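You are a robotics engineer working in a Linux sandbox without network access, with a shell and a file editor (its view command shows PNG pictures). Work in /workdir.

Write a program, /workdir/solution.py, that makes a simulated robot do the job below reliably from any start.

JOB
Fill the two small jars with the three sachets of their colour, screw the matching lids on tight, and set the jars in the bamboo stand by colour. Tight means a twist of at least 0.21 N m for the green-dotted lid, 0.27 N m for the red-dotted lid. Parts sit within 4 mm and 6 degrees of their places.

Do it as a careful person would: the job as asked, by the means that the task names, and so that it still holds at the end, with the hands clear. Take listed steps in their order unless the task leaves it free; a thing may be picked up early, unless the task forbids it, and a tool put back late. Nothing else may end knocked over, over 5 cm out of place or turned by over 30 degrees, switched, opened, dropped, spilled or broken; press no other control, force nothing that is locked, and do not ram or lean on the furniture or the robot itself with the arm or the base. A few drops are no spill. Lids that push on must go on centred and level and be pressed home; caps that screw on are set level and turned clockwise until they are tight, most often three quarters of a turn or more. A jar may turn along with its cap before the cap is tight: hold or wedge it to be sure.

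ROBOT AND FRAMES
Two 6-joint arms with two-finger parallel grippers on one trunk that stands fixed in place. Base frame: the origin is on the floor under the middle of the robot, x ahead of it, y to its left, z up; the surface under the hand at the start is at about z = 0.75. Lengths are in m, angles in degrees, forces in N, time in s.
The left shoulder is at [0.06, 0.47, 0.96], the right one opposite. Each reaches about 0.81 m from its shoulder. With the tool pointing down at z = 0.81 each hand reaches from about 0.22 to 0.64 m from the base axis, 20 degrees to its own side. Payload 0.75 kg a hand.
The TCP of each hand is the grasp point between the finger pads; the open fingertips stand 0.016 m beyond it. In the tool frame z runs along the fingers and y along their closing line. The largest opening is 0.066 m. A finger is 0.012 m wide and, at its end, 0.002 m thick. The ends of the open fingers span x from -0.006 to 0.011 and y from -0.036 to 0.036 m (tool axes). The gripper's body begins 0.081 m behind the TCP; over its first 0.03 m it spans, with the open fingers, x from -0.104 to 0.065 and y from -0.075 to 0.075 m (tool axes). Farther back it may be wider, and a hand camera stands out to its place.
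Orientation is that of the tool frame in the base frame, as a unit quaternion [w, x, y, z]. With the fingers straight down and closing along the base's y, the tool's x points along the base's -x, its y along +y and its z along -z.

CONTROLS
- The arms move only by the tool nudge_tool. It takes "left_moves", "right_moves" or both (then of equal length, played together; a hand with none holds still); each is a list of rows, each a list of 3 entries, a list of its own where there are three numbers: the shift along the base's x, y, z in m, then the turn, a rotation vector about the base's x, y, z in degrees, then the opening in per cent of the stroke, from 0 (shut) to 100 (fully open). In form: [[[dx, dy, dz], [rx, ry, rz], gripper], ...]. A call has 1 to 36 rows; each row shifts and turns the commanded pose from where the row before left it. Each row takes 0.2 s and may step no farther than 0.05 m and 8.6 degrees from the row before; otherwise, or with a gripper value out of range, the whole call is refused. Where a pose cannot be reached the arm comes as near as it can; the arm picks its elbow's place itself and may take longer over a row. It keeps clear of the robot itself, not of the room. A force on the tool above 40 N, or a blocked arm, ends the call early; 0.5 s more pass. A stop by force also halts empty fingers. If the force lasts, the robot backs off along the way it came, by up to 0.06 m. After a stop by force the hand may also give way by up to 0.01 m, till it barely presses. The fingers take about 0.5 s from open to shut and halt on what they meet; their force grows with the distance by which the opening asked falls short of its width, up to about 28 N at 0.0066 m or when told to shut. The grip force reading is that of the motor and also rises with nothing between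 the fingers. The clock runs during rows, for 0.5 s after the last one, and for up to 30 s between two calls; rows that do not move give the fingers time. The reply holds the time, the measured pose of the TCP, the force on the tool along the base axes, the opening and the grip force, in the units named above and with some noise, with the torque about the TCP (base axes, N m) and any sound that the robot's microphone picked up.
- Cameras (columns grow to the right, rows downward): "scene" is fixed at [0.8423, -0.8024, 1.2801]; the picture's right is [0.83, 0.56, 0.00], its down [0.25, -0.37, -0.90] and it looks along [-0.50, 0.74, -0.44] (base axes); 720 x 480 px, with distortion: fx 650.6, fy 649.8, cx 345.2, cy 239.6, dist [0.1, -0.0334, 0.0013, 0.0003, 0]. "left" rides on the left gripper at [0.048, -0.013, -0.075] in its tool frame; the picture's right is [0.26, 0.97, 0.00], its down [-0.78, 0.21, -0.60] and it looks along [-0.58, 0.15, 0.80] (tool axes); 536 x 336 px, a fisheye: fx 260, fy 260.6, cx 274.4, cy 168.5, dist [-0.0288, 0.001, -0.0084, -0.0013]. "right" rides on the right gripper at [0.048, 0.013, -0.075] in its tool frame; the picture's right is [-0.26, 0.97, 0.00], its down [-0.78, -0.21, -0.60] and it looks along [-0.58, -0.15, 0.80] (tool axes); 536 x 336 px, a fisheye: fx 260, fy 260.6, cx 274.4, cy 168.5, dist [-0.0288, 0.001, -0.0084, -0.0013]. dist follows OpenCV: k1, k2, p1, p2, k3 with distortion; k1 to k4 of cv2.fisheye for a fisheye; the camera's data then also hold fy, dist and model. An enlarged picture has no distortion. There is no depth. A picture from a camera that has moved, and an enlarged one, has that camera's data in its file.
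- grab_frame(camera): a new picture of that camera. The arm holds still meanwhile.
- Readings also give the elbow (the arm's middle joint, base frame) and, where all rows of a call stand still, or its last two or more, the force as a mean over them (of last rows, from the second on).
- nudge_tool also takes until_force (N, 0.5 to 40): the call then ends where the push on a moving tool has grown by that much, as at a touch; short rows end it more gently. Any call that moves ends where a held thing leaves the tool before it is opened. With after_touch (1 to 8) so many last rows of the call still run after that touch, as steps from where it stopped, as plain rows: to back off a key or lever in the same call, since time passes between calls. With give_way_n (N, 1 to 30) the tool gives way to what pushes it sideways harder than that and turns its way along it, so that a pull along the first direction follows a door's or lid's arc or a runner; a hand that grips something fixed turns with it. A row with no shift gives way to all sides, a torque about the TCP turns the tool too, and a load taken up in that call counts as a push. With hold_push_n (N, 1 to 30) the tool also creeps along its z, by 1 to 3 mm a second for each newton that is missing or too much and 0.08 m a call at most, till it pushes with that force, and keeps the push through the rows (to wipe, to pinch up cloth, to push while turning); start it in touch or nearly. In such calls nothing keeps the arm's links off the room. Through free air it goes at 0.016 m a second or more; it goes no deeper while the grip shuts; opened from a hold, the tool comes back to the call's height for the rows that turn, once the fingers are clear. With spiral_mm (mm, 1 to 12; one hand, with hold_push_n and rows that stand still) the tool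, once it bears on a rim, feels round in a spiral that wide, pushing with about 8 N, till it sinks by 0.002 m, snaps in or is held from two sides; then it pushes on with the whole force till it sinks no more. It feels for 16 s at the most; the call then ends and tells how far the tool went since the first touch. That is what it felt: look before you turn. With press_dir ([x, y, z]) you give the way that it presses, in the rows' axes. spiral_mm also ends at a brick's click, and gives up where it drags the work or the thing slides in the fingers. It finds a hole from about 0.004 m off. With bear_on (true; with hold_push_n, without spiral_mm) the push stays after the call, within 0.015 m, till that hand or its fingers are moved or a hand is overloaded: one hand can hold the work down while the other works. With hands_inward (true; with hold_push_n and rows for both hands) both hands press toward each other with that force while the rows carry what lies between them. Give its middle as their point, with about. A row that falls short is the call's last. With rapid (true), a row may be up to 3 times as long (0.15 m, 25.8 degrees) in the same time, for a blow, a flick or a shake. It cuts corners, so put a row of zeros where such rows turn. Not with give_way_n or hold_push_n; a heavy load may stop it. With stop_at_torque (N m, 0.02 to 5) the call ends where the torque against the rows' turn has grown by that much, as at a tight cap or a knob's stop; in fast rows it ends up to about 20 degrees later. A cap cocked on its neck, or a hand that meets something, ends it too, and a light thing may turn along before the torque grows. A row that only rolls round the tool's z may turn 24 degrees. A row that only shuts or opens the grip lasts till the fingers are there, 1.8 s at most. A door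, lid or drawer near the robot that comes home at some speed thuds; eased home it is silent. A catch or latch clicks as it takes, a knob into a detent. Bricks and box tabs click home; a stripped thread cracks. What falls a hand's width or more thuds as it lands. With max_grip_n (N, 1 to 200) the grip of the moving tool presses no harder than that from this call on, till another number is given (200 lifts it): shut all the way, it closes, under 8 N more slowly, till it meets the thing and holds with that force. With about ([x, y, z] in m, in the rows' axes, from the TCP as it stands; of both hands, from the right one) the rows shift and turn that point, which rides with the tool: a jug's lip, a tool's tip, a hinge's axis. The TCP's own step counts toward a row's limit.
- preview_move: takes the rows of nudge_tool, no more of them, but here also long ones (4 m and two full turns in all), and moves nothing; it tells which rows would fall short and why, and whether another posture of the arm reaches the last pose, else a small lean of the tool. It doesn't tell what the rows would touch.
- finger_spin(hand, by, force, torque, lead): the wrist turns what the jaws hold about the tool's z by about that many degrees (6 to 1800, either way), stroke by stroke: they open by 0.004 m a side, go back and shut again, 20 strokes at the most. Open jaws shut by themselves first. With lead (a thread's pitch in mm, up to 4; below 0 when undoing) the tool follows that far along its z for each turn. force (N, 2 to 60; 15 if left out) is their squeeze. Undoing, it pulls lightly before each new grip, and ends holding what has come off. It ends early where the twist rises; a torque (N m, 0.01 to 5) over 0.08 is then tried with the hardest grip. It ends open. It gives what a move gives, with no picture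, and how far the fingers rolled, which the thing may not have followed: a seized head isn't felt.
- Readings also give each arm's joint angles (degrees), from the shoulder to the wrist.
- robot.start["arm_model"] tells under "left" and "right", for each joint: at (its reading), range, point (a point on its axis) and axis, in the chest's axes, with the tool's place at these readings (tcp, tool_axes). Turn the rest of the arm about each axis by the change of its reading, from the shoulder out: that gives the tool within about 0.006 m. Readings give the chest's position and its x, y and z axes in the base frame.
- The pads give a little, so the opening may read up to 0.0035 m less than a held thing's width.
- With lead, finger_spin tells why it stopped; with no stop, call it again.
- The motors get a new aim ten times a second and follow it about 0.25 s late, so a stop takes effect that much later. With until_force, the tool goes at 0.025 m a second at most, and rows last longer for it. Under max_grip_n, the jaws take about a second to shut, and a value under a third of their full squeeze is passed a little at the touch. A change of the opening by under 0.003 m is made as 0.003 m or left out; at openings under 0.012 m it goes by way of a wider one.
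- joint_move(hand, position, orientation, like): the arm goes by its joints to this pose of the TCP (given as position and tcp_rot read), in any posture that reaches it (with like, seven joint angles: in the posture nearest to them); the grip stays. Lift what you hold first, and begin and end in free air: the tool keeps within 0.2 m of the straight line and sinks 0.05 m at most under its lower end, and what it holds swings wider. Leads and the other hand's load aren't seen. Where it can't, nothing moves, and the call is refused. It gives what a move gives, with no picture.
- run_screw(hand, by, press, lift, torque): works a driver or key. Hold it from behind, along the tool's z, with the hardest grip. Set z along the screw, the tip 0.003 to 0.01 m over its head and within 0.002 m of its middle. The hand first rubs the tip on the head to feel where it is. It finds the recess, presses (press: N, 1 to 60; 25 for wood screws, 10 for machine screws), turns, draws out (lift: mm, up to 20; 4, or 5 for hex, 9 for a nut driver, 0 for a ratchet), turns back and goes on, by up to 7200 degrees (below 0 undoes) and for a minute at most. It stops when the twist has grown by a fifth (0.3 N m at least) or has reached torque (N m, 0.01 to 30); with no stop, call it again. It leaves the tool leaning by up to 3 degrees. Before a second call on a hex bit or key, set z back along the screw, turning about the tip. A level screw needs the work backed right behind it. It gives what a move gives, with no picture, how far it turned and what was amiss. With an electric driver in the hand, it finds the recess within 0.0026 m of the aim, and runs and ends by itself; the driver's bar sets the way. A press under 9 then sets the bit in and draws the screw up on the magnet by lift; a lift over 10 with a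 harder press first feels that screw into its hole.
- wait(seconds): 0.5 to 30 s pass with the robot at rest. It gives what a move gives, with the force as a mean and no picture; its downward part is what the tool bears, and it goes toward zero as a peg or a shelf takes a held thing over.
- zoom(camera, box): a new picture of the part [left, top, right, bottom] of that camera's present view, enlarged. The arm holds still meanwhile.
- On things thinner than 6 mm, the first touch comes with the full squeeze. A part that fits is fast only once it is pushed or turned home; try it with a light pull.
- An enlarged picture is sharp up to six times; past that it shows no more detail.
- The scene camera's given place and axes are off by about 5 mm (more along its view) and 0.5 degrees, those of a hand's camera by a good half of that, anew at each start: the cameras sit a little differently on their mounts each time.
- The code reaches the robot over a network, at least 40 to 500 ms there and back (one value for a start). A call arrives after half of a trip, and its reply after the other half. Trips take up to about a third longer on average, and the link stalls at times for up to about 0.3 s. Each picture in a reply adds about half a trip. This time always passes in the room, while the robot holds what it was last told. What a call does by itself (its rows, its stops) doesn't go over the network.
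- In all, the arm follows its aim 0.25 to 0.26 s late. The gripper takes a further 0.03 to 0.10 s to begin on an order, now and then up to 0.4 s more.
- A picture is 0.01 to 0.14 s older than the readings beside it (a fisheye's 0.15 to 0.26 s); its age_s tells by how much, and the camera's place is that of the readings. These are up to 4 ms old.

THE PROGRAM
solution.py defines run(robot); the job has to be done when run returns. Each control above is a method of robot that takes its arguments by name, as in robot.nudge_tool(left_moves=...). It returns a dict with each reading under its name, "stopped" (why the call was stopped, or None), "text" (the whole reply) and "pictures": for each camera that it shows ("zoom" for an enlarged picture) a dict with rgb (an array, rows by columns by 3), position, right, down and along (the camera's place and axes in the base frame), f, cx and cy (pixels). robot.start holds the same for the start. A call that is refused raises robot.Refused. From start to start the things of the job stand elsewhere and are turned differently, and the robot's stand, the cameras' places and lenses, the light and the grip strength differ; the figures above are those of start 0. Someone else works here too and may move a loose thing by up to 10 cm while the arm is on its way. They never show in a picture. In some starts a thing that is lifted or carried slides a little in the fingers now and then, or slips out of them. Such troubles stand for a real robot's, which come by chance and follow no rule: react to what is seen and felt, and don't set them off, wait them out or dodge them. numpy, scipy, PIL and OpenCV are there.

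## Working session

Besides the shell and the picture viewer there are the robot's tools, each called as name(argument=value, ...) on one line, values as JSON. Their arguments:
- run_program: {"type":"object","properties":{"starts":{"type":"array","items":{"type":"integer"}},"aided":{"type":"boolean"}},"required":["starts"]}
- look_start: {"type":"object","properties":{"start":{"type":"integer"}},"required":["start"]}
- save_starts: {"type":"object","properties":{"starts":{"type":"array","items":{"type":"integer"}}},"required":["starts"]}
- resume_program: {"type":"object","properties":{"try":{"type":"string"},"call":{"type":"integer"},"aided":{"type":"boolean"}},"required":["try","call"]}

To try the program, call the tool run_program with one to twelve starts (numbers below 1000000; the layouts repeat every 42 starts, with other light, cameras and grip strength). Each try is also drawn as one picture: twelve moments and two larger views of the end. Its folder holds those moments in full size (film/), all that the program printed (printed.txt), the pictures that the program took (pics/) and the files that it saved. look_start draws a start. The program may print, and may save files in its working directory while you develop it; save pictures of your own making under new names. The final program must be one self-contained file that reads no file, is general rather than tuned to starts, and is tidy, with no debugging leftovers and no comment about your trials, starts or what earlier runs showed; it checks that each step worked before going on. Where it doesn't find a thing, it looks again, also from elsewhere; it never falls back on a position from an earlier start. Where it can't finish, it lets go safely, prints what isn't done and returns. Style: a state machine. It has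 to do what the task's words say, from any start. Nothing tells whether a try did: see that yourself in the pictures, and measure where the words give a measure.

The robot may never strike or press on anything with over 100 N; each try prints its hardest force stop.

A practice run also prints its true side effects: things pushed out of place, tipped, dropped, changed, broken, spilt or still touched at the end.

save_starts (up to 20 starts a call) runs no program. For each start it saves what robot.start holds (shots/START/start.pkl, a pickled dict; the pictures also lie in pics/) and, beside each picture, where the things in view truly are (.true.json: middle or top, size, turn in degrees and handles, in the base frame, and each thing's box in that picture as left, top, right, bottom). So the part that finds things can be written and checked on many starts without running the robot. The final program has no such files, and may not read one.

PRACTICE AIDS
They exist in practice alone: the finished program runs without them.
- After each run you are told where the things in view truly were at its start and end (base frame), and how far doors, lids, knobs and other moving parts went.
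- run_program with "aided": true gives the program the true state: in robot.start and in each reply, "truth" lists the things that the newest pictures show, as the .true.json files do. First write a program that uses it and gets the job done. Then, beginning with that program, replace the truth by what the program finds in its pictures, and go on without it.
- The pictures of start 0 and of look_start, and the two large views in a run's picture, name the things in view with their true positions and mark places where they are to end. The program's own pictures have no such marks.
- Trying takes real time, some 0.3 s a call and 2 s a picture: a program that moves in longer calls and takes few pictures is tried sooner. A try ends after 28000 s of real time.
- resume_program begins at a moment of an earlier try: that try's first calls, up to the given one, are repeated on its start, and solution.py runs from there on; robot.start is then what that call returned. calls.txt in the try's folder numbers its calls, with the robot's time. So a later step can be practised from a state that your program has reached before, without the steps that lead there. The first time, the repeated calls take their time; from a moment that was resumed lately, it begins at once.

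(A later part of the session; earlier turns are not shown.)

resume_program(try="010_start2", call=193, aided=true)

```text
start 2: the program ran to its end; ended at 277 s after 74 calls; force stops 0; side effects: tj jar red is still touched; tj jar red/cap is still touched; picture: runs/012_start2/film.png
truly, at the start (base frame, m): bamboo jar stand middle [0.472, -0.125, 0.762], turned 147.0 degrees; small jar middle [0.501, -0.362, 0.817], turned 7.0 degrees; slim tea sachet middle [0.362, 0.201, 0.816], turned -85.0 degrees; slim tea sachet middle [0.371, 0.09, 0.816], turned -85.0 degrees; slim tea sachet middle [0.41, 0.149, 0.816], turned -85.0 degrees; small jar middle [0.495, -0.266, 0.817], turned 0.0 degrees; slim tea sachet middle [0.367, 0.146, 0.816], turned -85.0 degrees; slim tea sachet middle [0.406, 0.205, 0.816], turned -85.0 degrees; slim tea sachet middle [0.415, 0.094, 0.816], turned -85.0 degrees; green-dotted lid middle [0.345, -0.265, 0.758], turned -90.0 degrees; red-dotted lid middle [0.337, -0.35, 0.758], turned -96.0 degrees; sachet rack middle [0.389, 0.147, 0.775], turned -85.0 degrees; kitchen scale tare button middle [0.557, 0.04, 0.769], slid to -0.0 (shut 0.0, open 0.002); kitchen scale middle [0.64, 0.1, 0.759], turned -87.0 degrees
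truly, at the end (base frame, m): bamboo jar stand middle [0.472, -0.125, 0.762], turned 147.0 degrees; small jar middle [0.501, -0.362, 0.817], turned 7.0 degrees; slim tea sachet middle [0.362, 0.201, 0.816], turned -85.0 degrees; slim tea sachet middle [0.371, 0.09, 0.816], turned -85.0 degrees; slim tea sachet middle [0.41, 0.149, 0.816], turned -85.0 degrees; small jar middle [0.35, -0.068, 0.817], turned -9.0 degrees; slim tea sachet middle [0.367, 0.146, 0.816], turned -85.0 degrees; slim tea sachet middle [0.406, 0.205, 0.816], turned -85.0 degrees; slim tea sachet middle [0.415, 0.094, 0.816], turned -85.0 degrees; green-dotted lid middle [0.345, -0.265, 0.758], turned -90.0 degrees; red-dotted lid middle [0.35, -0.069, 0.88], turned -23.0 degrees; sachet rack middle [0.389, 0.147, 0.775], turned -85.0 degrees; kitchen scale tare button middle [0.557, 0.04, 0.769], slid to -0.0 (shut 0.0, open 0.002); kitchen scale middle [0.64, 0.1, 0.759], turned -87.0 degrees; cereal bowl middle [0.63, -0.33, 0.784], turned -90.0 degrees
truly, parts that move: kitchen scale tare button slides from 0 (shut) to 2 (open) mm: -0 at the start, -0 to -0 on the way, -0 at the end
```

```bash
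cd /workdir && cat runs/012*/out.txt | tail -n +2 | cut -c1-200
```

```text
back roll -149.0 TR 0.03 TL -0.03 Fz 2.3 0.066 0.8872  jar [362, -75, 817] y28 t0 lid [362, -75, 881] y-177 t0 [] 
shut roll -149.3 TR -0.04 TL -0.05 Fz 7.5 0.0583 0.887  jar [362, -75, 817] y28 t0 lid [362, -75, 881] y-177 t0 [] 
0 roll -140.2 TR 0.1 TL -0.02 Fz -0.5 0.0583 0.887  jar [362, -76, 817] y28 t0 lid [362, -76, 881] y174 t0 [] 
1 roll -130.1 TR 0.1 TL 0.01 Fz 0.7 0.0583 0.8869  jar [362, -76, 817] y28 t0 lid [362, -76, 881] y164 t0 [] 
2 roll -119.9 TR 0.13 TL 0.0 Fz 2.1 0.0583 0.8868  jar [362, -76, 817] y28 t0 lid [362, -76, 881] y154 t0 [] 
3 roll -109.9 TR 0.1 TL -0.05 Fz 4.8 0.0583 0.8866  jar [361, -76, 817] y28 t0 lid [361, -76, 881] y144 t0 [] 
4 roll -100.1 TR 0.06 TL -0.01 Fz 2.9 0.0583 0.8866  jar [361, -76, 817] y28 t0 lid [361, -76, 881] y134 t0 [] 
5 roll -89.8 TR 0.11 TL 0.03 Fz 2.4 0.0583 0.8864  jar [361, -76, 817] y28 t0 lid [360, -76, 881] y124 t0 [] 
6 roll -80.1 TR 0.09 TL 0.02 Fz 2.0 0.0583 0.8863  jar [360, -77, 817] y28 t0 lid [360, -77, 880] y114 t0 [] 
7 roll -70.4 TR 0.13 TL -0.06 Fz 0.8 0.0583 0.8862  jar [360, -77, 817] y28 t0 lid [360, -77, 880] y104 t0 [] 
8 roll -60.4 TR 0.1 TL -0.06 Fz 0.5 0.0583 0.8861  jar [359, -77, 817] y28 t0 lid [359, -77, 880] y94 t0 [] 
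9 roll -49.9 TR 0.06 TL -0.04 Fz 0.8 0.0583 0.886  jar [359, -77, 817] y27 t0 lid [359, -77, 880] y84 t0 [] 
10 roll -40.4 TR 0.08 TL -0.04 Fz 2.6 0.0583 0.8859  jar [358, -78, 817] y27 t0 lid [358, -78, 880] y74 t0 [] 
11 roll -30.3 TR 0.11 TL 0.02 Fz 1.5 0.0583 0.8859  jar [358, -78, 817] y27 t0 lid [358, -78, 880] y64 t0 [] 
12 roll -20.1 TR 0.1 TL 0.01 Fz 0.8 0.0583 0.8858  jar [358, -78, 817] y27 t0 lid [358, -78, 880] y54 t0 [] 
13 roll -10.3 TR 0.05 TL 0.0 Fz -0.7 0.0583 0.8857  jar [358, -78, 817] y27 t0 lid [358, -78, 880] y44 t0 [] 
14 roll -0.6 TR 0.23 TL -0.08 Fz 2.6 0.0583 0.8855  jar [358, -78, 817] y27 t0 lid [357, -78, 880] y34 t0 [] 
15 roll 3.0 TR 0.36 TL -0.21 Fz 0.5 0.0583 0.8853  jar [358, -78, 817] y27 t0 lid [357, -78, 880] y31 t0 [] 
16 roll 6.6 TR 0.42 TL -0.23 Fz -0.9 0.0583 0.8852  jar [358, -78, 817] y27 t0 lid [357, -78, 879] y27 t0 [] 
17 roll 10.6 TR 0.48 TL -0.29 Fz 1.2 0.0583 0.8852  jar [357, -78, 817] y27 t0 lid [357, -78, 879] y23 t0 [] 
18 roll 14.2 TR 0.56 TL -0.35 Fz 1.2 0.0583 0.8852  jar [357, -78, 817] y27 t0 lid [357, -78, 879] y20 t0 [] 
19 roll 18.4 TR 0.56 TL -0.39 Fz 4.4 0.0583 0.8851  jar [357, -78, 817] y27 t0 lid [357, -78, 879] y15 t0 [] 
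20 roll 21.4 TR 0.71 TL -0.55 Fz 3.0 0.0583 0.8853  jar [357, -78, 817] y27 t0 lid [357, -78, 879] y12 t0 [] 
21 roll 25.6 TR 0.68 TL -0.55 Fz 3.5 0.0586 0.8852  jar [357, -78, 817] y27 t0 lid [357, -78, 879] y12 t0 [] 
22 roll 29.9 TR 0.61 TL -0.45 Fz 2.3 0.0586 0.8851  jar [357, -78, 817] y27 t0 lid [357, -78, 879] y12 t0 [] 
23 roll 34.2 TR 0.43 TL -0.4 Fz 2.1 0.0583 0.8849  jar [357, -78, 817] y27 t0 lid [357, -78, 879] y12 t0 [] 
24 roll 38.5 TR 0.5 TL -0.35 Fz -0.1 0.0573 0.8848  jar [358, -78, 817] y27 t0 lid [357, -78, 879] y12 t0 [] 
25 roll 41.4 TR 0.85 TL -0.71 Fz 2.7 0.057 0.8846  jar [357, -78, 817] y27 t0 lid [357, -78, 879] y12 t0 [] 
26 roll 46.3 TR 0.53 TL -0.44 Fz 6.6 0.057 0.8848  jar [357, -76, 817] y22 t0 lid [357, -76, 879] y7 t0 [] 
27 roll 50.4 TR 0.55 TL -0.49 Fz -0.8 0.057 0.8848  jar [355, -75, 817] y18 t0 lid [355, -75, 879] y3 t0 [] 
28 roll 53.6 TR 0.73 TL -0.66 Fz 3.0 0.057 0.8848  jar [354, -73, 817] y15 t0 lid [354, -74, 879] y0 t0 [] 
29 roll 57.5 TR 0.82 TL -0.75 Fz -0.2 0.057 0.8848  jar [354, -73, 817] y11 t0 lid [354, -73, 879] y-4 t0 [] 
30 roll 62.0 TR 0.61 TL -0.5 Fz 1.9 0.057 0.8849  jar [353, -72, 817] y7 t0 lid [353, -72, 879] y-8 t0 [] 
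31 roll 66.1 TR 0.57 TL -0.46 Fz 0.2 0.057 0.8847  jar [352, -70, 817] y3 t1 lid [352, -71, 880] y-12 t0 [] 
32 roll 69.3 TR 0.81 TL -0.78 Fz 0.0 0.057 0.8849  jar [351, -70, 817] y0 t0 lid [351, -70, 880] y-15 t0 [] 
33 roll 73.3 TR 0.71 TL -0.54 Fz -0.5 0.0573 0.8848  jar [351, -69, 817] y-5 t0 lid [351, -70, 880] y-19 t0 [] 
34 roll 78.2 TR 0.57 TL -0.64 Fz 0.5 0.0573 0.885  jar [350, -68, 817] y-9 t1 lid [350, -69, 880] y-23 t1 [] 
```

```bash
cd /workdir && ls && cat build.sh && wc -l src/*
```

```text
__pycache__
an1.py
an10.py
an11.py
an12.py
an13.py
an14.py
an15.py
an2.py
an3.py
an4.py
an5.py
an6.py
an7.py
an8.py
an9.py
body.py
build.sh
devdata.py
devlib.py
geo.py
lib.py
pics
runs
shots
solution.py
src
start0
tmp
tools_montage.py
#!/bin/bash
cat src/[0-9]*.py "$@" > solution.py; cat src/[0-9]*.py > lib.py; python3 -m py_compile solution.py
  107 src/00_base.py
   76 src/10_picture.py
  134 src/20_shapes.py
  217 src/30_arm.py
   82 src/40_scene.py
   27 src/dev.py
   90 src/exp.py
  733 total
```

```bash
cd /workdir && cat src/00_base.py src/10_picture.py src/20_shapes.py
```

```text
"""Fill two jars with tea sachets, screw their lids on and set them in the stand."""
import cv2
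import numpy as np
from scipy.optimize import least_squares

DEG = np.pi / 180
MM = 0.001
X, Y, Z = np.eye(3)
COLOURS = ("green", "red")

TABLE = 0.75
JAR_RADIUS, JAR_HEIGHT = 0.0291, 0.134
BAND_LOW, BAND_HIGH = 0.0627, 0.0907
LID_RADIUS, LID_HEIGHT, DOT_RADIUS, DOT_HEIGHT = 0.030, 0.016, 0.015, 0.0155
STAND_SIZE, WELL_OFFSET = (0.176, 0.084, 0.024), 0.047
FELT_RADIUS, FELT_HEIGHT, LIP_RADIUS, LIP_HEIGHT = 0.026, 0.0065, 0.0305, 0.023
STROKE = 0.066


class Trouble(Exception):
    """A step did not work out."""


# ---------------------------------------------------------------- geometry

def unit(v):
    return v / np.maximum(np.linalg.norm(v, axis=-1, keepdims=True), 1e-12)


def rot(vector):
    return cv2.Rodrigues(np.asarray(vector, float))[0]


def rotvec(matrix):
    skew = np.array([matrix[2, 1] - matrix[1, 2], matrix[0, 2] - matrix[2, 0], matrix[1, 0] - matrix[0, 1]]) / 2
    angle = np.arctan2(np.linalg.norm(skew), (np.trace(matrix) - 1) / 2)
    return unit(skew) * angle if angle < 3 else cv2.Rodrigues(np.ascontiguousarray(matrix))[0].ravel()


def frame(position=(0, 0, 0), axes=np.eye(3)):
    pose = np.eye(4)
    pose[:3, :3], pose[:3, 3] = axes, position
    return pose


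def twist(six):
    return frame(six[:3], rot(six[3:]))


def inverse(pose):
    return frame(-pose[:3, :3].T @ pose[:3, 3], pose[:3, :3].T)


def apply(pose, points):
    return np.asarray(points) @ pose[:3, :3].T + pose[:3, 3]


def shifted(pose, shift):
    return frame(pose[:3, 3] + shift, pose[:3, :3])


def difference(to, start):
    """Shift and turn, along the base axes, that lead from one pose to another."""
    return np.r_[to[:3, 3] - start[:3, 3], rotvec(to[:3, :3] @ start[:3, :3].T)]


def between(start, to, share):
    step = difference(to, start) * share
    return frame(start[:3, 3] + step[:3], rot(step[3:]) @ start[:3, :3])


def eased(count):
    """Shares of a way, in steps that are shorter at both ends."""
    shares = np.arange(1, count + 1) / count
    return shares - 0.3 * np.sin(2 * np.pi * shares) / (2 * np.pi)


def wrap(angle, period=2 * np.pi):
    return (angle + period / 2) % period - period / 2


def heading(vector):
    return np.arctan2(vector[1], vector[0])


def level(angle):
    return np.array([np.cos(angle), np.sin(angle), 0])


def tilt(pose):
    return np.arccos(np.clip(pose[2, 2], -1, 1))


def on_table(xy, yaw=0.0):
    return frame((xy[0], xy[1], TABLE), rot(Z * yaw))


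def tool_axes(yaw, pitch=0.0, roll=0.0):
    """Fingers down and the camera facing yaw, then swung up that way by pitch and rolled."""
    return rot(Z * yaw) @ rot(-Y * pitch) @ np.diag([-1.0, 1, -1]) @ rot(Z * roll)


def ring(count):
    angles = (np.arange(count) + 0.5) * 2 * np.pi / count
    return np.stack([np.cos(angles), np.sin(angles), np.zeros(count)], 1)


# ---------------------------------------------------------------- pictures

class Picture:
    """An image with its lens and with the camera's pose in the base frame."""

    def __init__(self, data):
        self.rgb = np.asarray(data["rgb"], np.float32)
        self.size = np.array(self.rgb.shape[1::-1])
        self.focal = np.array([data["f"], data.get("fy", data["f"])])
        self.centre = np.array([data["cx"], data["cy"]])
        self.model, self.dist = data.get("model"), data.get("dist")
        u, _, v = np.linalg.svd(np.array([data["right"], data["down"], data["along"]], float).T)
        self.pose = frame(data["position"], u @ v)
        self.joints = None
        self._maps = {}

    @property
    def eye(self):
        return self.pose[:3, 3]

    def _stretch(self, radius):
        k, square = self.dist, radius ** 2
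        if self.model == "fisheye":
            return 1 + square * (k[0] + square * (k[1] + square * (k[2] + square * k[3])))
        return 1 + square * (k[0] + square * (k[1] + square * k[4])) if self.model else 1

    def pixels(self, points):
        local = (np.asarray(points) - self.eye) @ self.pose[:3, :3]
        aside = np.hypot(local[..., 0], local[..., 1]) + 1e-12
        angle = np.minimum(np.arctan2(aside, local[..., 2]), 1.4 if self.model != "radial" else 0.9)
        radius = angle if self.model == "fisheye" else np.tan(angle)
        return local[..., :2] * (radius * self._stretch(radius) / aside)[..., None] * self.focal + self.centre

    def rays(self, pixels):
        plane = (np.asarray(pixels, float) - self.centre) / self.focal
        radius = seen = np.linalg.norm(plane, axis=-1) + 1e-12
        for _ in range(8):
            radius = seen / self._stretch(radius)
        angle = radius if self.model == "fisheye" else np.arctan(radius)
        local = np.concatenate([plane * (np.sin(angle) / seen)[..., None], np.cos(angle)[..., None]], -1)
        return local @ self.pose[:3, :3].T

    def on_plane(self, pixels, height):
        rays = self.rays(pixels)
        return self.eye + rays * ((height - self.eye[2]) / np.minimum(rays[..., 2], -0.02))[..., None]

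    def contains(self, pixels, margin=1):
        return np.all((pixels >= margin) & (pixels <= self.size - 1 - margin), axis=-1)

    def map(self, kind):
        """How much each pixel looks like a kind of surface, from 0 to 1."""
        if kind not in self._maps:
            red, green, blue = np.moveaxis(np.log(cv2.GaussianBlur(self.rgb, (0, 0), 0.9) + 10), -1, 0)
            if kind == "red":
                value = (red - green - np.maximum(green - blue, 0) - 0.1) / 0.5
            elif kind == "green":
                value = (np.minimum(green - red, green - blue) - 0.03) / 0.3
            else:
                value = (np.log(105) - np.maximum(red, np.maximum(green, blue))) / 0.5
            self._maps[kind] = np.clip(value, 0, 1).astype(np.float32)
        return self._maps[kind]

    def sample(self, kind, pixels):
        image = self.rgb if kind == "rgb" else self.map(kind)
        flat = np.asarray(pixels, np.float32).reshape(-1, 2)
        grid = np.resize(flat, (-(-len(flat) // 512), 512, 2))
        values = cv2.remap(image, grid, None, cv2.INTER_LINEAR)
        return values.reshape((-1,) + image.shape[2:])[:len(flat)].reshape(np.shape(pixels)[:-1] + image.shape[2:])

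    def blobs(self, kind, least=12):
        """Middles of the patches of one kind of surface, the largest first."""
        _, _, stats, middles = cv2.connectedComponentsWithStats((self.map(kind) > 0.5).astype(np.uint8))
        areas = stats[1:, cv2.CC_STAT_AREA]
        return [middles[1 + i] for i in np.argsort(-areas) if areas[i] >= least]


# ---------------------------------------------------------------- outlines of things
# An outline is made for an eye given in the thing's own frame, whose origin is the middle of its foot.
# It lists (kind of surface, points on that surface's visible edge, directions leading off the surface).

def lid_outline(colour):
    def outline(eye):
        return [(colour, ring(72) * DOT_RADIUS + Z * DOT_HEIGHT, ring(72))]
    return outline


def jar_outline(colour):
    def outline(eye):
        facing = heading(eye)
        half = np.arccos(min(1, JAR_RADIUS / max(np.hypot(*eye[:2]), 1e-6)))
        arc = np.array([level(facing + a) for a in np.linspace(-0.9, 0.9, 40) * half]) * JAR_RADIUS
        points, outward = [arc + Z * BAND_LOW, arc + Z * BAND_HIGH], [np.tile(-Z, (40, 1)), np.tile(Z, (40, 1))]
        heights = np.linspace(BAND_LOW + 3 * MM, BAND_HIGH - 3 * MM, 12)
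        for side in (level(facing - half), level(facing + half)):
            points.append(side * JAR_RADIUS + np.outer(heights, Z))
            outward.append(np.tile(side, (12, 1)))
        return [(colour, np.concatenate(points), np.concatenate(outward))]
    return outline


def well_centre(colour):
    return X * (WELL_OFFSET if colour == "red" else -WELL_OFFSET)


def stand_outline(eye):
    parts = []
    for colour in COLOURS:
        centre, points, outward = well_centre(colour), [], []
        circles = ((FELT_RADIUS, FELT_HEIGHT), (LIP_RADIUS, LIP_HEIGHT))
        for (radius, height), (other_radius, other_height) in (circles, circles[::-1]):
            edge = centre + ring(60) * radius + Z * height
            crossing = eye + (edge - eye) * (other_height - eye[2]) / (height - eye[2])
            seen = np.linalg.norm((crossing - centre)[:, :2], axis=1) < other_radius - MM
            points.append(edge[seen])
            outward.append(ring(60)[seen])
        parts.append((colour, np.concatenate(points), np.concatenate(outward)))
    return parts


def finger_outline(opening):
    """The silhouette of both fingertips, in the tool's frame."""
    edges = np.array([[(7.8, 1.75, 16.8), (11.1, 8.65, 0.8), (1, 0, 0.3)],
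                      [(-2.0, 0, 16.6), (7.8, 0, 16.8), (0, 0, 1)],
                      [(-2.0, 0, 16.6), (-7.6, 1.55, 0.6), (-1, 0, 0)]])
    shares = np.linspace(0.15, 0.85, 12)[:, None]
    return lambda eye: [("dark", ((start + (end - start) * shares) * MM + Y * opening / 2) * mirror, np.tile(off, (12, 1)))
                        for mirror in ((1, 1, 1), (1, -1, 1)) for start, end, off in edges]


def match(picture, outline, pose, reach, step=2 * MM):
    """Slide an outline over the table round a pose; give the best pose and its score from 0 to 1."""
    line = np.arange(-reach, reach + step / 2, step)
    shifts = np.stack(np.meshgrid(line, line, [0.0]), -1).reshape(-1, 1, 3)
    scores = []
    for kind, points, outward in outline(apply(inverse(pose), picture.eye)):
        if len(points):
            inside, outside = (
                picture.sample(kind, picture.pixels(apply(pose, (points + outward * gap)[::2]) + shifts))
                for gap in (-1.5 * step, 1.5 * step))
            scores.append(inside - outside)
    if not scores:
        return pose, 0.0
    scores = np.concatenate(scores, 1).mean(1)
    return shifted(pose, shifts[scores.argmax(), 0]), float(scores.max())


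def find_edges(picture, kind, pixels, normals, reach):
    """Where a surface ends along each normal, to a fraction of a pixel, and whether it plainly does."""
    steps = np.arange(-reach - 3, reach + 4.0)
    profile = picture.sample(kind, pixels[:, None] + normals[:, None] * steps[:, None])
    drop = profile[:, :-6] + profile[:, 1:-5] + profile[:, 2:-4] - profile[:, 4:-2] - profile[:, 5:-1] - profile[:, 6:]
    best = (drop * (1 - 0.3 * (steps[3:-3] / reach) ** 2)).argmax(1)
    found = pixels + normals * steps[3:-3][best, None]
    fine = np.linspace(-4, 4, 17)
    colours = picture.sample("rgb", found[:, None] + normals[:, None] * fine[:, None])
    near, far = colours[:, :3].mean(1), colours[:, -3:].mean(1)
    share = np.einsum("ijk,ik->ij", colours - far[:, None], near - far) / (np.sum((near - far) ** 2, 1)[:, None] + 1)
    found += normals * (np.clip(share, 0, 1).sum(1) * 0.5 - 4.25)[:, None]
    return found, (drop.max(1) > 0.75) & picture.contains(found, 4)


class Sighting:
    """A thing's pose fitted to its edges in one picture."""

    def __init__(self, picture, outline, pose, spread, reaches=(10, 5, 3)):
        self.picture, self.pose, self.cover = picture, pose, 0.0
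        prior = 1 / np.asarray(spread)
        for reach in reaches:
            points, found, normals, total = self._edges(outline, reach)
            if len(points) < 12:
                self.cover = 0.0
                return
            start = self.pose

            def misses(step):
                return np.sum((picture.pixels(apply(start @ twist(step), points)) - found) * normals, 1)

            step, scale = np.zeros(6), max(reach / 5, 0.5)
            for turn in range(8):
                miss = misses(step)
                slopes = np.stack([(misses(step + d) - miss) / 1e-5 for d in np.eye(6) * 1e-5], 1)
                weights = 1 / (1 + (miss / (scale * max(1, 4 - turn))) ** 2) / scale ** 2
                drift = inverse(pose) @ start @ twist(step)
                self.information = slopes.T @ (slopes * weights[:, None]) + np.diag(prior ** 2)
                pull = slopes.T @ (miss * weights) + prior ** 2 * np.r_[drift[:3, 3], rotvec(drift[:3, :3])]
                step -= np.linalg.solve(self.information, pull)
            self.pose = start @ twist(step)
            self.cover = np.sum(np.abs(misses(step)) < 1.2) / total
        self.in_camera = inverse(picture.pose) @ self.pose

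    def _edges(self, outline, reach):
        picture, rows, total = self.picture, [], 0
        for kind, points, outward in outline(apply(inverse(self.pose), picture.eye)):
            if len(points) < 3:
                continue
            pixels = picture.pixels(apply(self.pose, points))
            away = picture.pixels(apply(self.pose, points + outward * MM)) - pixels
            ahead, behind = np.roll(pixels, -1, 0) - pixels, pixels - np.roll(pixels, 1, 0)
            lengths = np.linalg.norm([ahead, behind], axis=2)
            along = np.where((lengths[0] < lengths[1])[:, None], ahead, behind)
            along = np.where((lengths.max(0) < 1.3 * lengths.min(0))[:, None], ahead + behind, along)
            normals = unit(along[:, ::-1] * [1, -1])
            normals *= np.sign(np.sum(normals * away, 1))[:, None]
            found, plain = find_edges(picture, kind, pixels, normals, reach)
            rows.append(np.concatenate([points, found, normals], 1)[plain])
            total += len(points)
        rows = np.concatenate(rows) if rows else np.zeros((0, 7))
        return rows[:, :3], rows[:, 3:5], rows[:, 5:], total
```

```bash
cd /workdir && cat src/30_arm.py src/40_scene.py
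```

```text
# ---------------------------------------------------------------- arms

class Arm:
    """One arm with its camera. Poses are true ones: the readings corrected by the calibration."""

    LOW = np.array([-170, -100, 10, -170, -100, -170]) * DEG
    HIGH = np.array([170, 68, 170, 170, 122, 170]) * DEG

    def __init__(self, robot, side):
        self.robot, self.side = robot, side
        self.reading = robot.start
        model = robot.start["arm_model"][side]
        points = np.array(model["point"])
        chest = np.array(robot.start["chest position"])
        self.shoulder = chest + points[1]
        self.upper = np.linalg.norm(points[3] - points[1])
        self.fore = np.linalg.norm(points[5] - points[3])
        self.hand = np.linalg.norm(model["tcp"] - points[5])
        self.crank = np.arccos((points[3] - points[1])[2] / self.upper) - model["at"][1] * DEG
        self.signs = np.array([1, 1, 1, 1, 1, 1] if side == "right" else [-1, 1, 1, -1, 1, -1])
        self.lens = Picture(robot.start["pictures"][side])
        self.mount = inverse(frame(chest + model["tcp"], np.array(model["tool_axes"]).T)) @ self.lens.pose
        self.calibration = np.zeros(12)
        self.grip = 100.0
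        self._take(robot.start)
        self.lag = np.zeros((6, 2))
        self.lag_doubt = np.array([np.diag([0.2, slack]) ** 2 for slack in (0.05, 0.2, 0.1, 0.05, 0.08, 0.05)]) * DEG ** 2
        self.ways = np.zeros(6)
        self.command = self.forward(self.joints + self._lead(self.joints, self.ways))

    # -- kinematics

    def links(self, q):
        """Elbow, wrist and tool pose at these joint angles."""
        waist = rot(Z * q[0])
        elbow = self.shoulder + waist @ rot(Y * (q[1] + self.crank)) @ Z * self.upper
        forearm = waist @ rot(Y * (q[1] + q[2] - np.pi / 2))
        wrist = elbow + forearm[:, 0] * self.fore
        hand = forearm @ rot(X * q[3]) @ rot(Y * q[4]) @ rot(X * q[5])
        return elbow, wrist, frame(wrist + hand[:, 0] * self.hand, hand @ rot(Y * np.pi / 2))

    def forward(self, q):
        return self.links(q)[2]

    def solve(self, pose, near=None):
        """Joint angles for a tool pose, stretched toward it if it is too far."""
        to_wrist = pose[:3, 3] - pose[:3, 2] * self.hand - self.shoulder
        span = min(np.linalg.norm(to_wrist), self.upper + self.fore - 1e-6)
        lift = np.arccos(np.clip((self.upper ** 2 + span ** 2 - self.fore ** 2) / (2 * self.upper * span), -1, 1))
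        bend = np.arccos(np.clip((span ** 2 - self.upper ** 2 - self.fore ** 2) / (2 * self.upper * self.fore), -1, 1))
        q = np.zeros(6)
        q[0] = heading(to_wrist)
        q[1] = np.arctan2(np.hypot(*to_wrist[:2]), to_wrist[2]) - lift - self.crank
        q[2] = bend + self.crank
        m = (rot(Z * q[0]) @ rot(Y * (q[1] + q[2] - np.pi / 2))).T @ pose[:3, :3] @ rot(-Y * np.pi / 2)
        q[3:] = np.arctan2(m[1, 0], -m[2, 0]), np.arccos(np.clip(m[0, 0], -1, 1)), np.arctan2(m[0, 1], m[0, 2])
        if abs(wrap(q[3] - (0 if near is None else near[3]))) > np.pi / 2:
            q[3:] = wrap(q[3] + np.pi), -q[4], wrap(q[5] + np.pi)
        return q if near is None else near + wrap(q - near)

    def true_tool(self, q, calibration=None):
        return self.forward(q + (self.calibration if calibration is None else calibration)[:6])

    def true_mount(self, calibration=None):
        return self.mount @ twist((self.calibration if calibration is None else calibration)[6:12])

    def joints_for(self, pose, near=None):
        return self.solve(pose, near) - self.calibration[:6]

    def reaches(self, pose, spare=0.008):
        span = np.linalg.norm(pose[:3, 3] - pose[:3, 2] * self.hand - self.shoulder)
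        q = self.joints_for(pose)
        return span < self.upper + self.fore - spare and np.all((q > self.LOW) & (q < self.HIGH))

    def bearing(self, point):
        return heading(point[:2] - self.shoulder[:2])

    @property
    def pose(self):
        return self.true_tool(self.joints)

    @property
    def opening(self):
        return self.reading[self.side + "_opening"]

    @property
    def force(self):
        return np.array(self.reading[self.side + "_force"])

    # -- motion

    def _take(self, reply):
        self.reading = reply
        w, *v = unit(np.array(reply[self.side + "_tcp_rot"]))
        pose = frame(reply[self.side + "_position"], rot(unit(np.array(v)) * 2 * np.arctan2(np.linalg.norm(v), w)))
        angles = np.delete(reply[self.side + "_joint angles"], 2) * DEG * self.signs
        self.joints = self.solve(pose, angles) if abs(angles[4]) > 10 * DEG and angles[2] > 25 * DEG else angles

    def call(self, control, **arguments):
        self._take(getattr(self.robot, control)(**arguments))
        return self.reading

    def _lead(self, q, ways):
        """How far the command must lead each joint: against its weight, and against friction on its way."""
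        upper, fore, hand = np.sin(q[1] + self.crank), np.sin(q[1] + q[2]), np.sin(q[1] + q[2] + q[4])
        sag = np.array([0, 1.04 * upper + 0.71 * fore + 0.4 * hand, 0.05 * fore + 0.32 * hand, 0, 0.24 * hand, 0])
        slack = np.array([0.16, 0.86 + 0.45 * upper, 0.4 + 0.11 * upper, 0.08, 0.22, 0.15])
        return (ways * slack - sag) * DEG + self.lag[:, 0] + ways * self.lag[:, 1]

    def _learn_lag(self, before, ways):
        """Correct each joint's lead by what the last move has shown."""
        q = self.joints
        moved, seen = q - before, self.solve(self.command, q) - q
        surprise = seen - self._lead(q, ways)
        least, most = seen - self._lead(q, np.ones(6)), seen - self._lead(q, -np.ones(6))
        for j in range(6):
            self.lag_doubt[j, 0, 0] += (0.03 * DEG) ** 2 + (0.003 * np.linalg.norm(moved)) ** 2
            if ways[j] * moved[j] > 0.15 * DEG:
                h = np.array([1, ways[j]])
                gain = self.lag_doubt[j] @ h / (h @ self.lag_doubt[j] @ h + (0.1 * DEG) ** 2)
                self.lag[j] += gain * surprise[j]
                self.lag_doubt[j] -= np.outer(gain, h @ self.lag_doubt[j])
            else:
                self.lag[j, 0] += np.clip(0, least[j] - 0.1 * DEG, most[j] + 0.1 * DEG)

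    def follow(self, path, learn=True, **options):
        """Lead the arm through a list of joint angles, one a row, making up for the joints' lag."""
        before = q = self.joints
        aim, ways, poses = self.solve(self.command, q), np.zeros(6), []
        for goal in path:
            moving = np.abs(goal - q) > 0.06 * DEG
            ways = np.where(moving, np.sign(goal - q), ways)
            q = np.where(moving, goal, q)
            aim = np.where(moving, q + self._lead(q, ways), aim)
            poses.append(self.forward(aim))
        self.ways = np.where(ways, ways, self.ways)
        stop = self.send(poses, **options)
        if learn and not stop:
            self._learn_lag(before, ways)
        return stop

    def send(self, poses, **options):
        """Command poses as they are. Tells why the arm was stopped, if it was."""
        rows = []
        for pose in poses:
            step = difference(pose, self.command)
            count = int(max(np.linalg.norm(step[:3]) / 0.049, np.linalg.norm(step[3:]) / (8.5 * DEG))) + 1
            rows += [[(step[:3] / count).tolist(), (step[3:] / count / DEG).tolist(), self.grip]] * count
            self.command = pose
        for first in range(0, len(rows), 36):
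            reply = self.call("nudge_tool", **{self.side + "_moves": rows[first:first + 36]}, **options)
            if reply["stopped"]:
                self.resume()
                return reply["stopped"]
            short = [value for name, value in reply.items() if "out of reach" in name]
            if short:
                self.resume(self._lead(self.joints, self.ways))
                return short[0]
        return None

    def resume(self, lead=0.0):
        """After a stop the command starts anew from about where the tool is."""
        self.lag[:, 0] = 0
        self.lag_doubt[:, 0, 0] += (0.3 * DEG) ** 2
        self.command = self.forward(self.joints + lead)

    def line(self, start, goal, speed):
        step = difference(goal, start)
        count = int(max(np.linalg.norm(step[:3]) / (0.2 * speed), np.linalg.norm(step[3:]) / (7 * DEG)) * 1.3) + 1
        return [between(start, goal, share) for share in eased(count)]

    def move(self, *goals, speed=0.18, within=None, **options):
        """Go through the goals in straight lines; with within, trim the last till it is met that nearly."""
        path, start = [self.joints], self.pose
        for goal in goals:
            for pose in self.line(start, goal, speed):
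                path.append(self.joints_for(pose, path[-1]))
            start = goal
        stop = self.follow(path[1:] + path[-1:], **options)
        for _ in range(5 if within else 0):
            miss = difference(start, self.pose)
            if stop or max(np.linalg.norm(miss[:3]), np.linalg.norm(miss[3:]) * 0.1) < within:
                break
            stop = self.follow(path[-1:] * 2, **options)
        return stop

    def swing(self, goal):
        """Go to a pose by turning all joints evenly."""
        start, end = self.joints, self.joints_for(goal)
        count = int(np.abs((end - start) * [2, 2, 1.5, 1, 1, 1]).max() / (5 * DEG)) + 2
        return self.follow([start + (end - start) * share for share in eased(count)] + [end])

    def set_grip(self, width, force=None):
        self.grip = float(np.clip(100 * width / STROKE, 0, 100))
        return self.send([self.command] * 3, **({"max_grip_n": force} if force else {}))

    # -- camera

    def _picture(self, data):
        picture = Picture(data)
        picture.joints = self.solve(picture.pose @ inverse(self.mount), self.joints)
        picture.pose = self.true_tool(picture.joints) @ self.true_mount()
        return picture

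    def look(self):
        return self._picture(self.robot.grab_frame(camera=self.side)["pictures"][self.side])

    def zoom(self, point, radius):
        """An enlarged picture of a ball round a point, as far as the camera has it in view."""
        self.lens.pose = self.pose @ self.true_mount()
        middle = self.lens.pixels(point)
        half = np.clip(self.lens.focal[0] * radius / np.linalg.norm(point - self.lens.eye), 40, 150)
        middle = np.clip(middle, half, self.lens.size - half)
        box = np.clip(np.r_[middle - half, middle + half], 0, np.tile(self.lens.size, 2))
        return self._picture(self.robot.zoom(camera=self.side, box=box.tolist())["pictures"]["zoom"])


# ---------------------------------------------------------------- where things are

class Thing:
    """Something that stands on the table; place holds its x, y and yaw."""

    def __init__(self, name, outline, radius, middle, is_round=True):
        self.name, self.outline, self.radius, self.middle, self.is_round = name, outline, radius, middle, is_round
        self.place, self.slots, self.known = None, None, False

    @property
    def pose(self):
        return on_table(self.place, self.place[2])

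    def at(self, height):
        return np.array([self.place[0], self.place[1], TABLE + height])

    def fit(self, picture, pose, reach):
        """Its sighting in a picture, searched for within reach of a pose."""
        pose, score = match(picture, self.outline, pose, reach, max(MM, reach / 15))
        spread = (0.01, 0.01, 0.01, 0.05, 0.05, 0.001 if self.is_round else 0.1)
        return Sighting(picture, self.outline, pose, spread)


class Scene:
    """The things' places and the errors of the arms' readings, estimated together by a Kalman filter."""

    ARM_SPREAD = np.r_[np.array([1, 0.7, 0.7, 2, 2, 2]) * DEG, [3 * MM] * 3, [0.3 * DEG] * 3]
    VIEW_NOISE = np.r_[[0.4 * MM] * 3, [0.08 * DEG] * 3]

    def __init__(self, arms, things):
        self.state = np.zeros(12 * len(arms) + 3 * len(things))
        self.doubt = np.diag(np.r_[np.tile(self.ARM_SPREAD, len(arms)), np.ones(3 * len(things))] ** 2)
        self.last_joints = {arm: arm.joints for arm in arms}
        for i, arm in enumerate(arms):
            arm.slots = np.arange(12 * i, 12 * i + 12)
            arm.calibration = self.state[12 * i:12 * i + 12]
        for i, thing in enumerate(things):
            first = 12 * len(arms) + 3 * i
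            thing.slots, thing.place = np.arange(first, first + 3), self.state[first:first + 3]

    def put(self, thing, pose):
        """Forget where a thing has been seen and expect it at a pose."""
        thing.place[:] = *pose[:2, 3], 0 if thing.is_round else heading(pose[:3, 0])
        thing.known = True
        self.doubt[thing.slots] = self.doubt[:, thing.slots] = 0
        self.doubt[thing.slots, thing.slots] = 0.05 ** 2, 0.05 ** 2, 0.3 ** 2

    def absorb(self, arm, sighting, thing=None):
        """Take in a sighting of a thing, or else of the arm's fingertips. Refuses one that doesn't agree."""
        q = sighting.picture.joints
        self.doubt[arm.slots[:6], arm.slots[:6]] += (0.08 * DEG) ** 2 * np.abs(q - self.last_joints[arm])
        self.last_joints[arm] = q
        slots = np.r_[arm.slots, thing.slots] if thing else arm.slots
        back = inverse(sighting.in_camera)

        def miss(values):
            tool = arm.true_tool(q, values)
            pose = on_table(values[12:14], values[14]) if thing else tool
            return difference(back @ inverse(tool @ arm.true_mount(values)) @ pose, np.eye(4))

        lever = np.kron(np.eye(2), back[:3, :3])
        lever[:3, 3:] = np.cross(back[:3, 3], back[:3, :3].T).T
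        noise = np.linalg.inv(sighting.information) + lever @ np.diag(self.VIEW_NOISE ** 2) @ lever.T
        noise[5, 5] += 1 if thing and thing.is_round else 0
        change = np.zeros_like(self.state)
        for _ in range(3):
            values = (self.state + change)[slots]
            now = miss(values)
            slopes = np.stack([(miss(values + d) - now) / 1e-6 for d in np.eye(len(slots)) * 1e-6], 1)
            surprise = slopes @ change[slots] - now
            weight = np.linalg.inv(slopes @ self.doubt[np.ix_(slots, slots)] @ slopes.T + noise)
            gain = self.doubt[:, slots] @ slopes.T @ weight
            change = gain @ surprise
        sighting.oddness = np.sqrt(surprise @ weight @ surprise)
        if sighting.oddness > 7:
            return False
        self.state += change
        self.doubt -= gain @ slopes @ self.doubt[slots]
        self.doubt = (self.doubt + self.doubt.T) / 2
        return True
```

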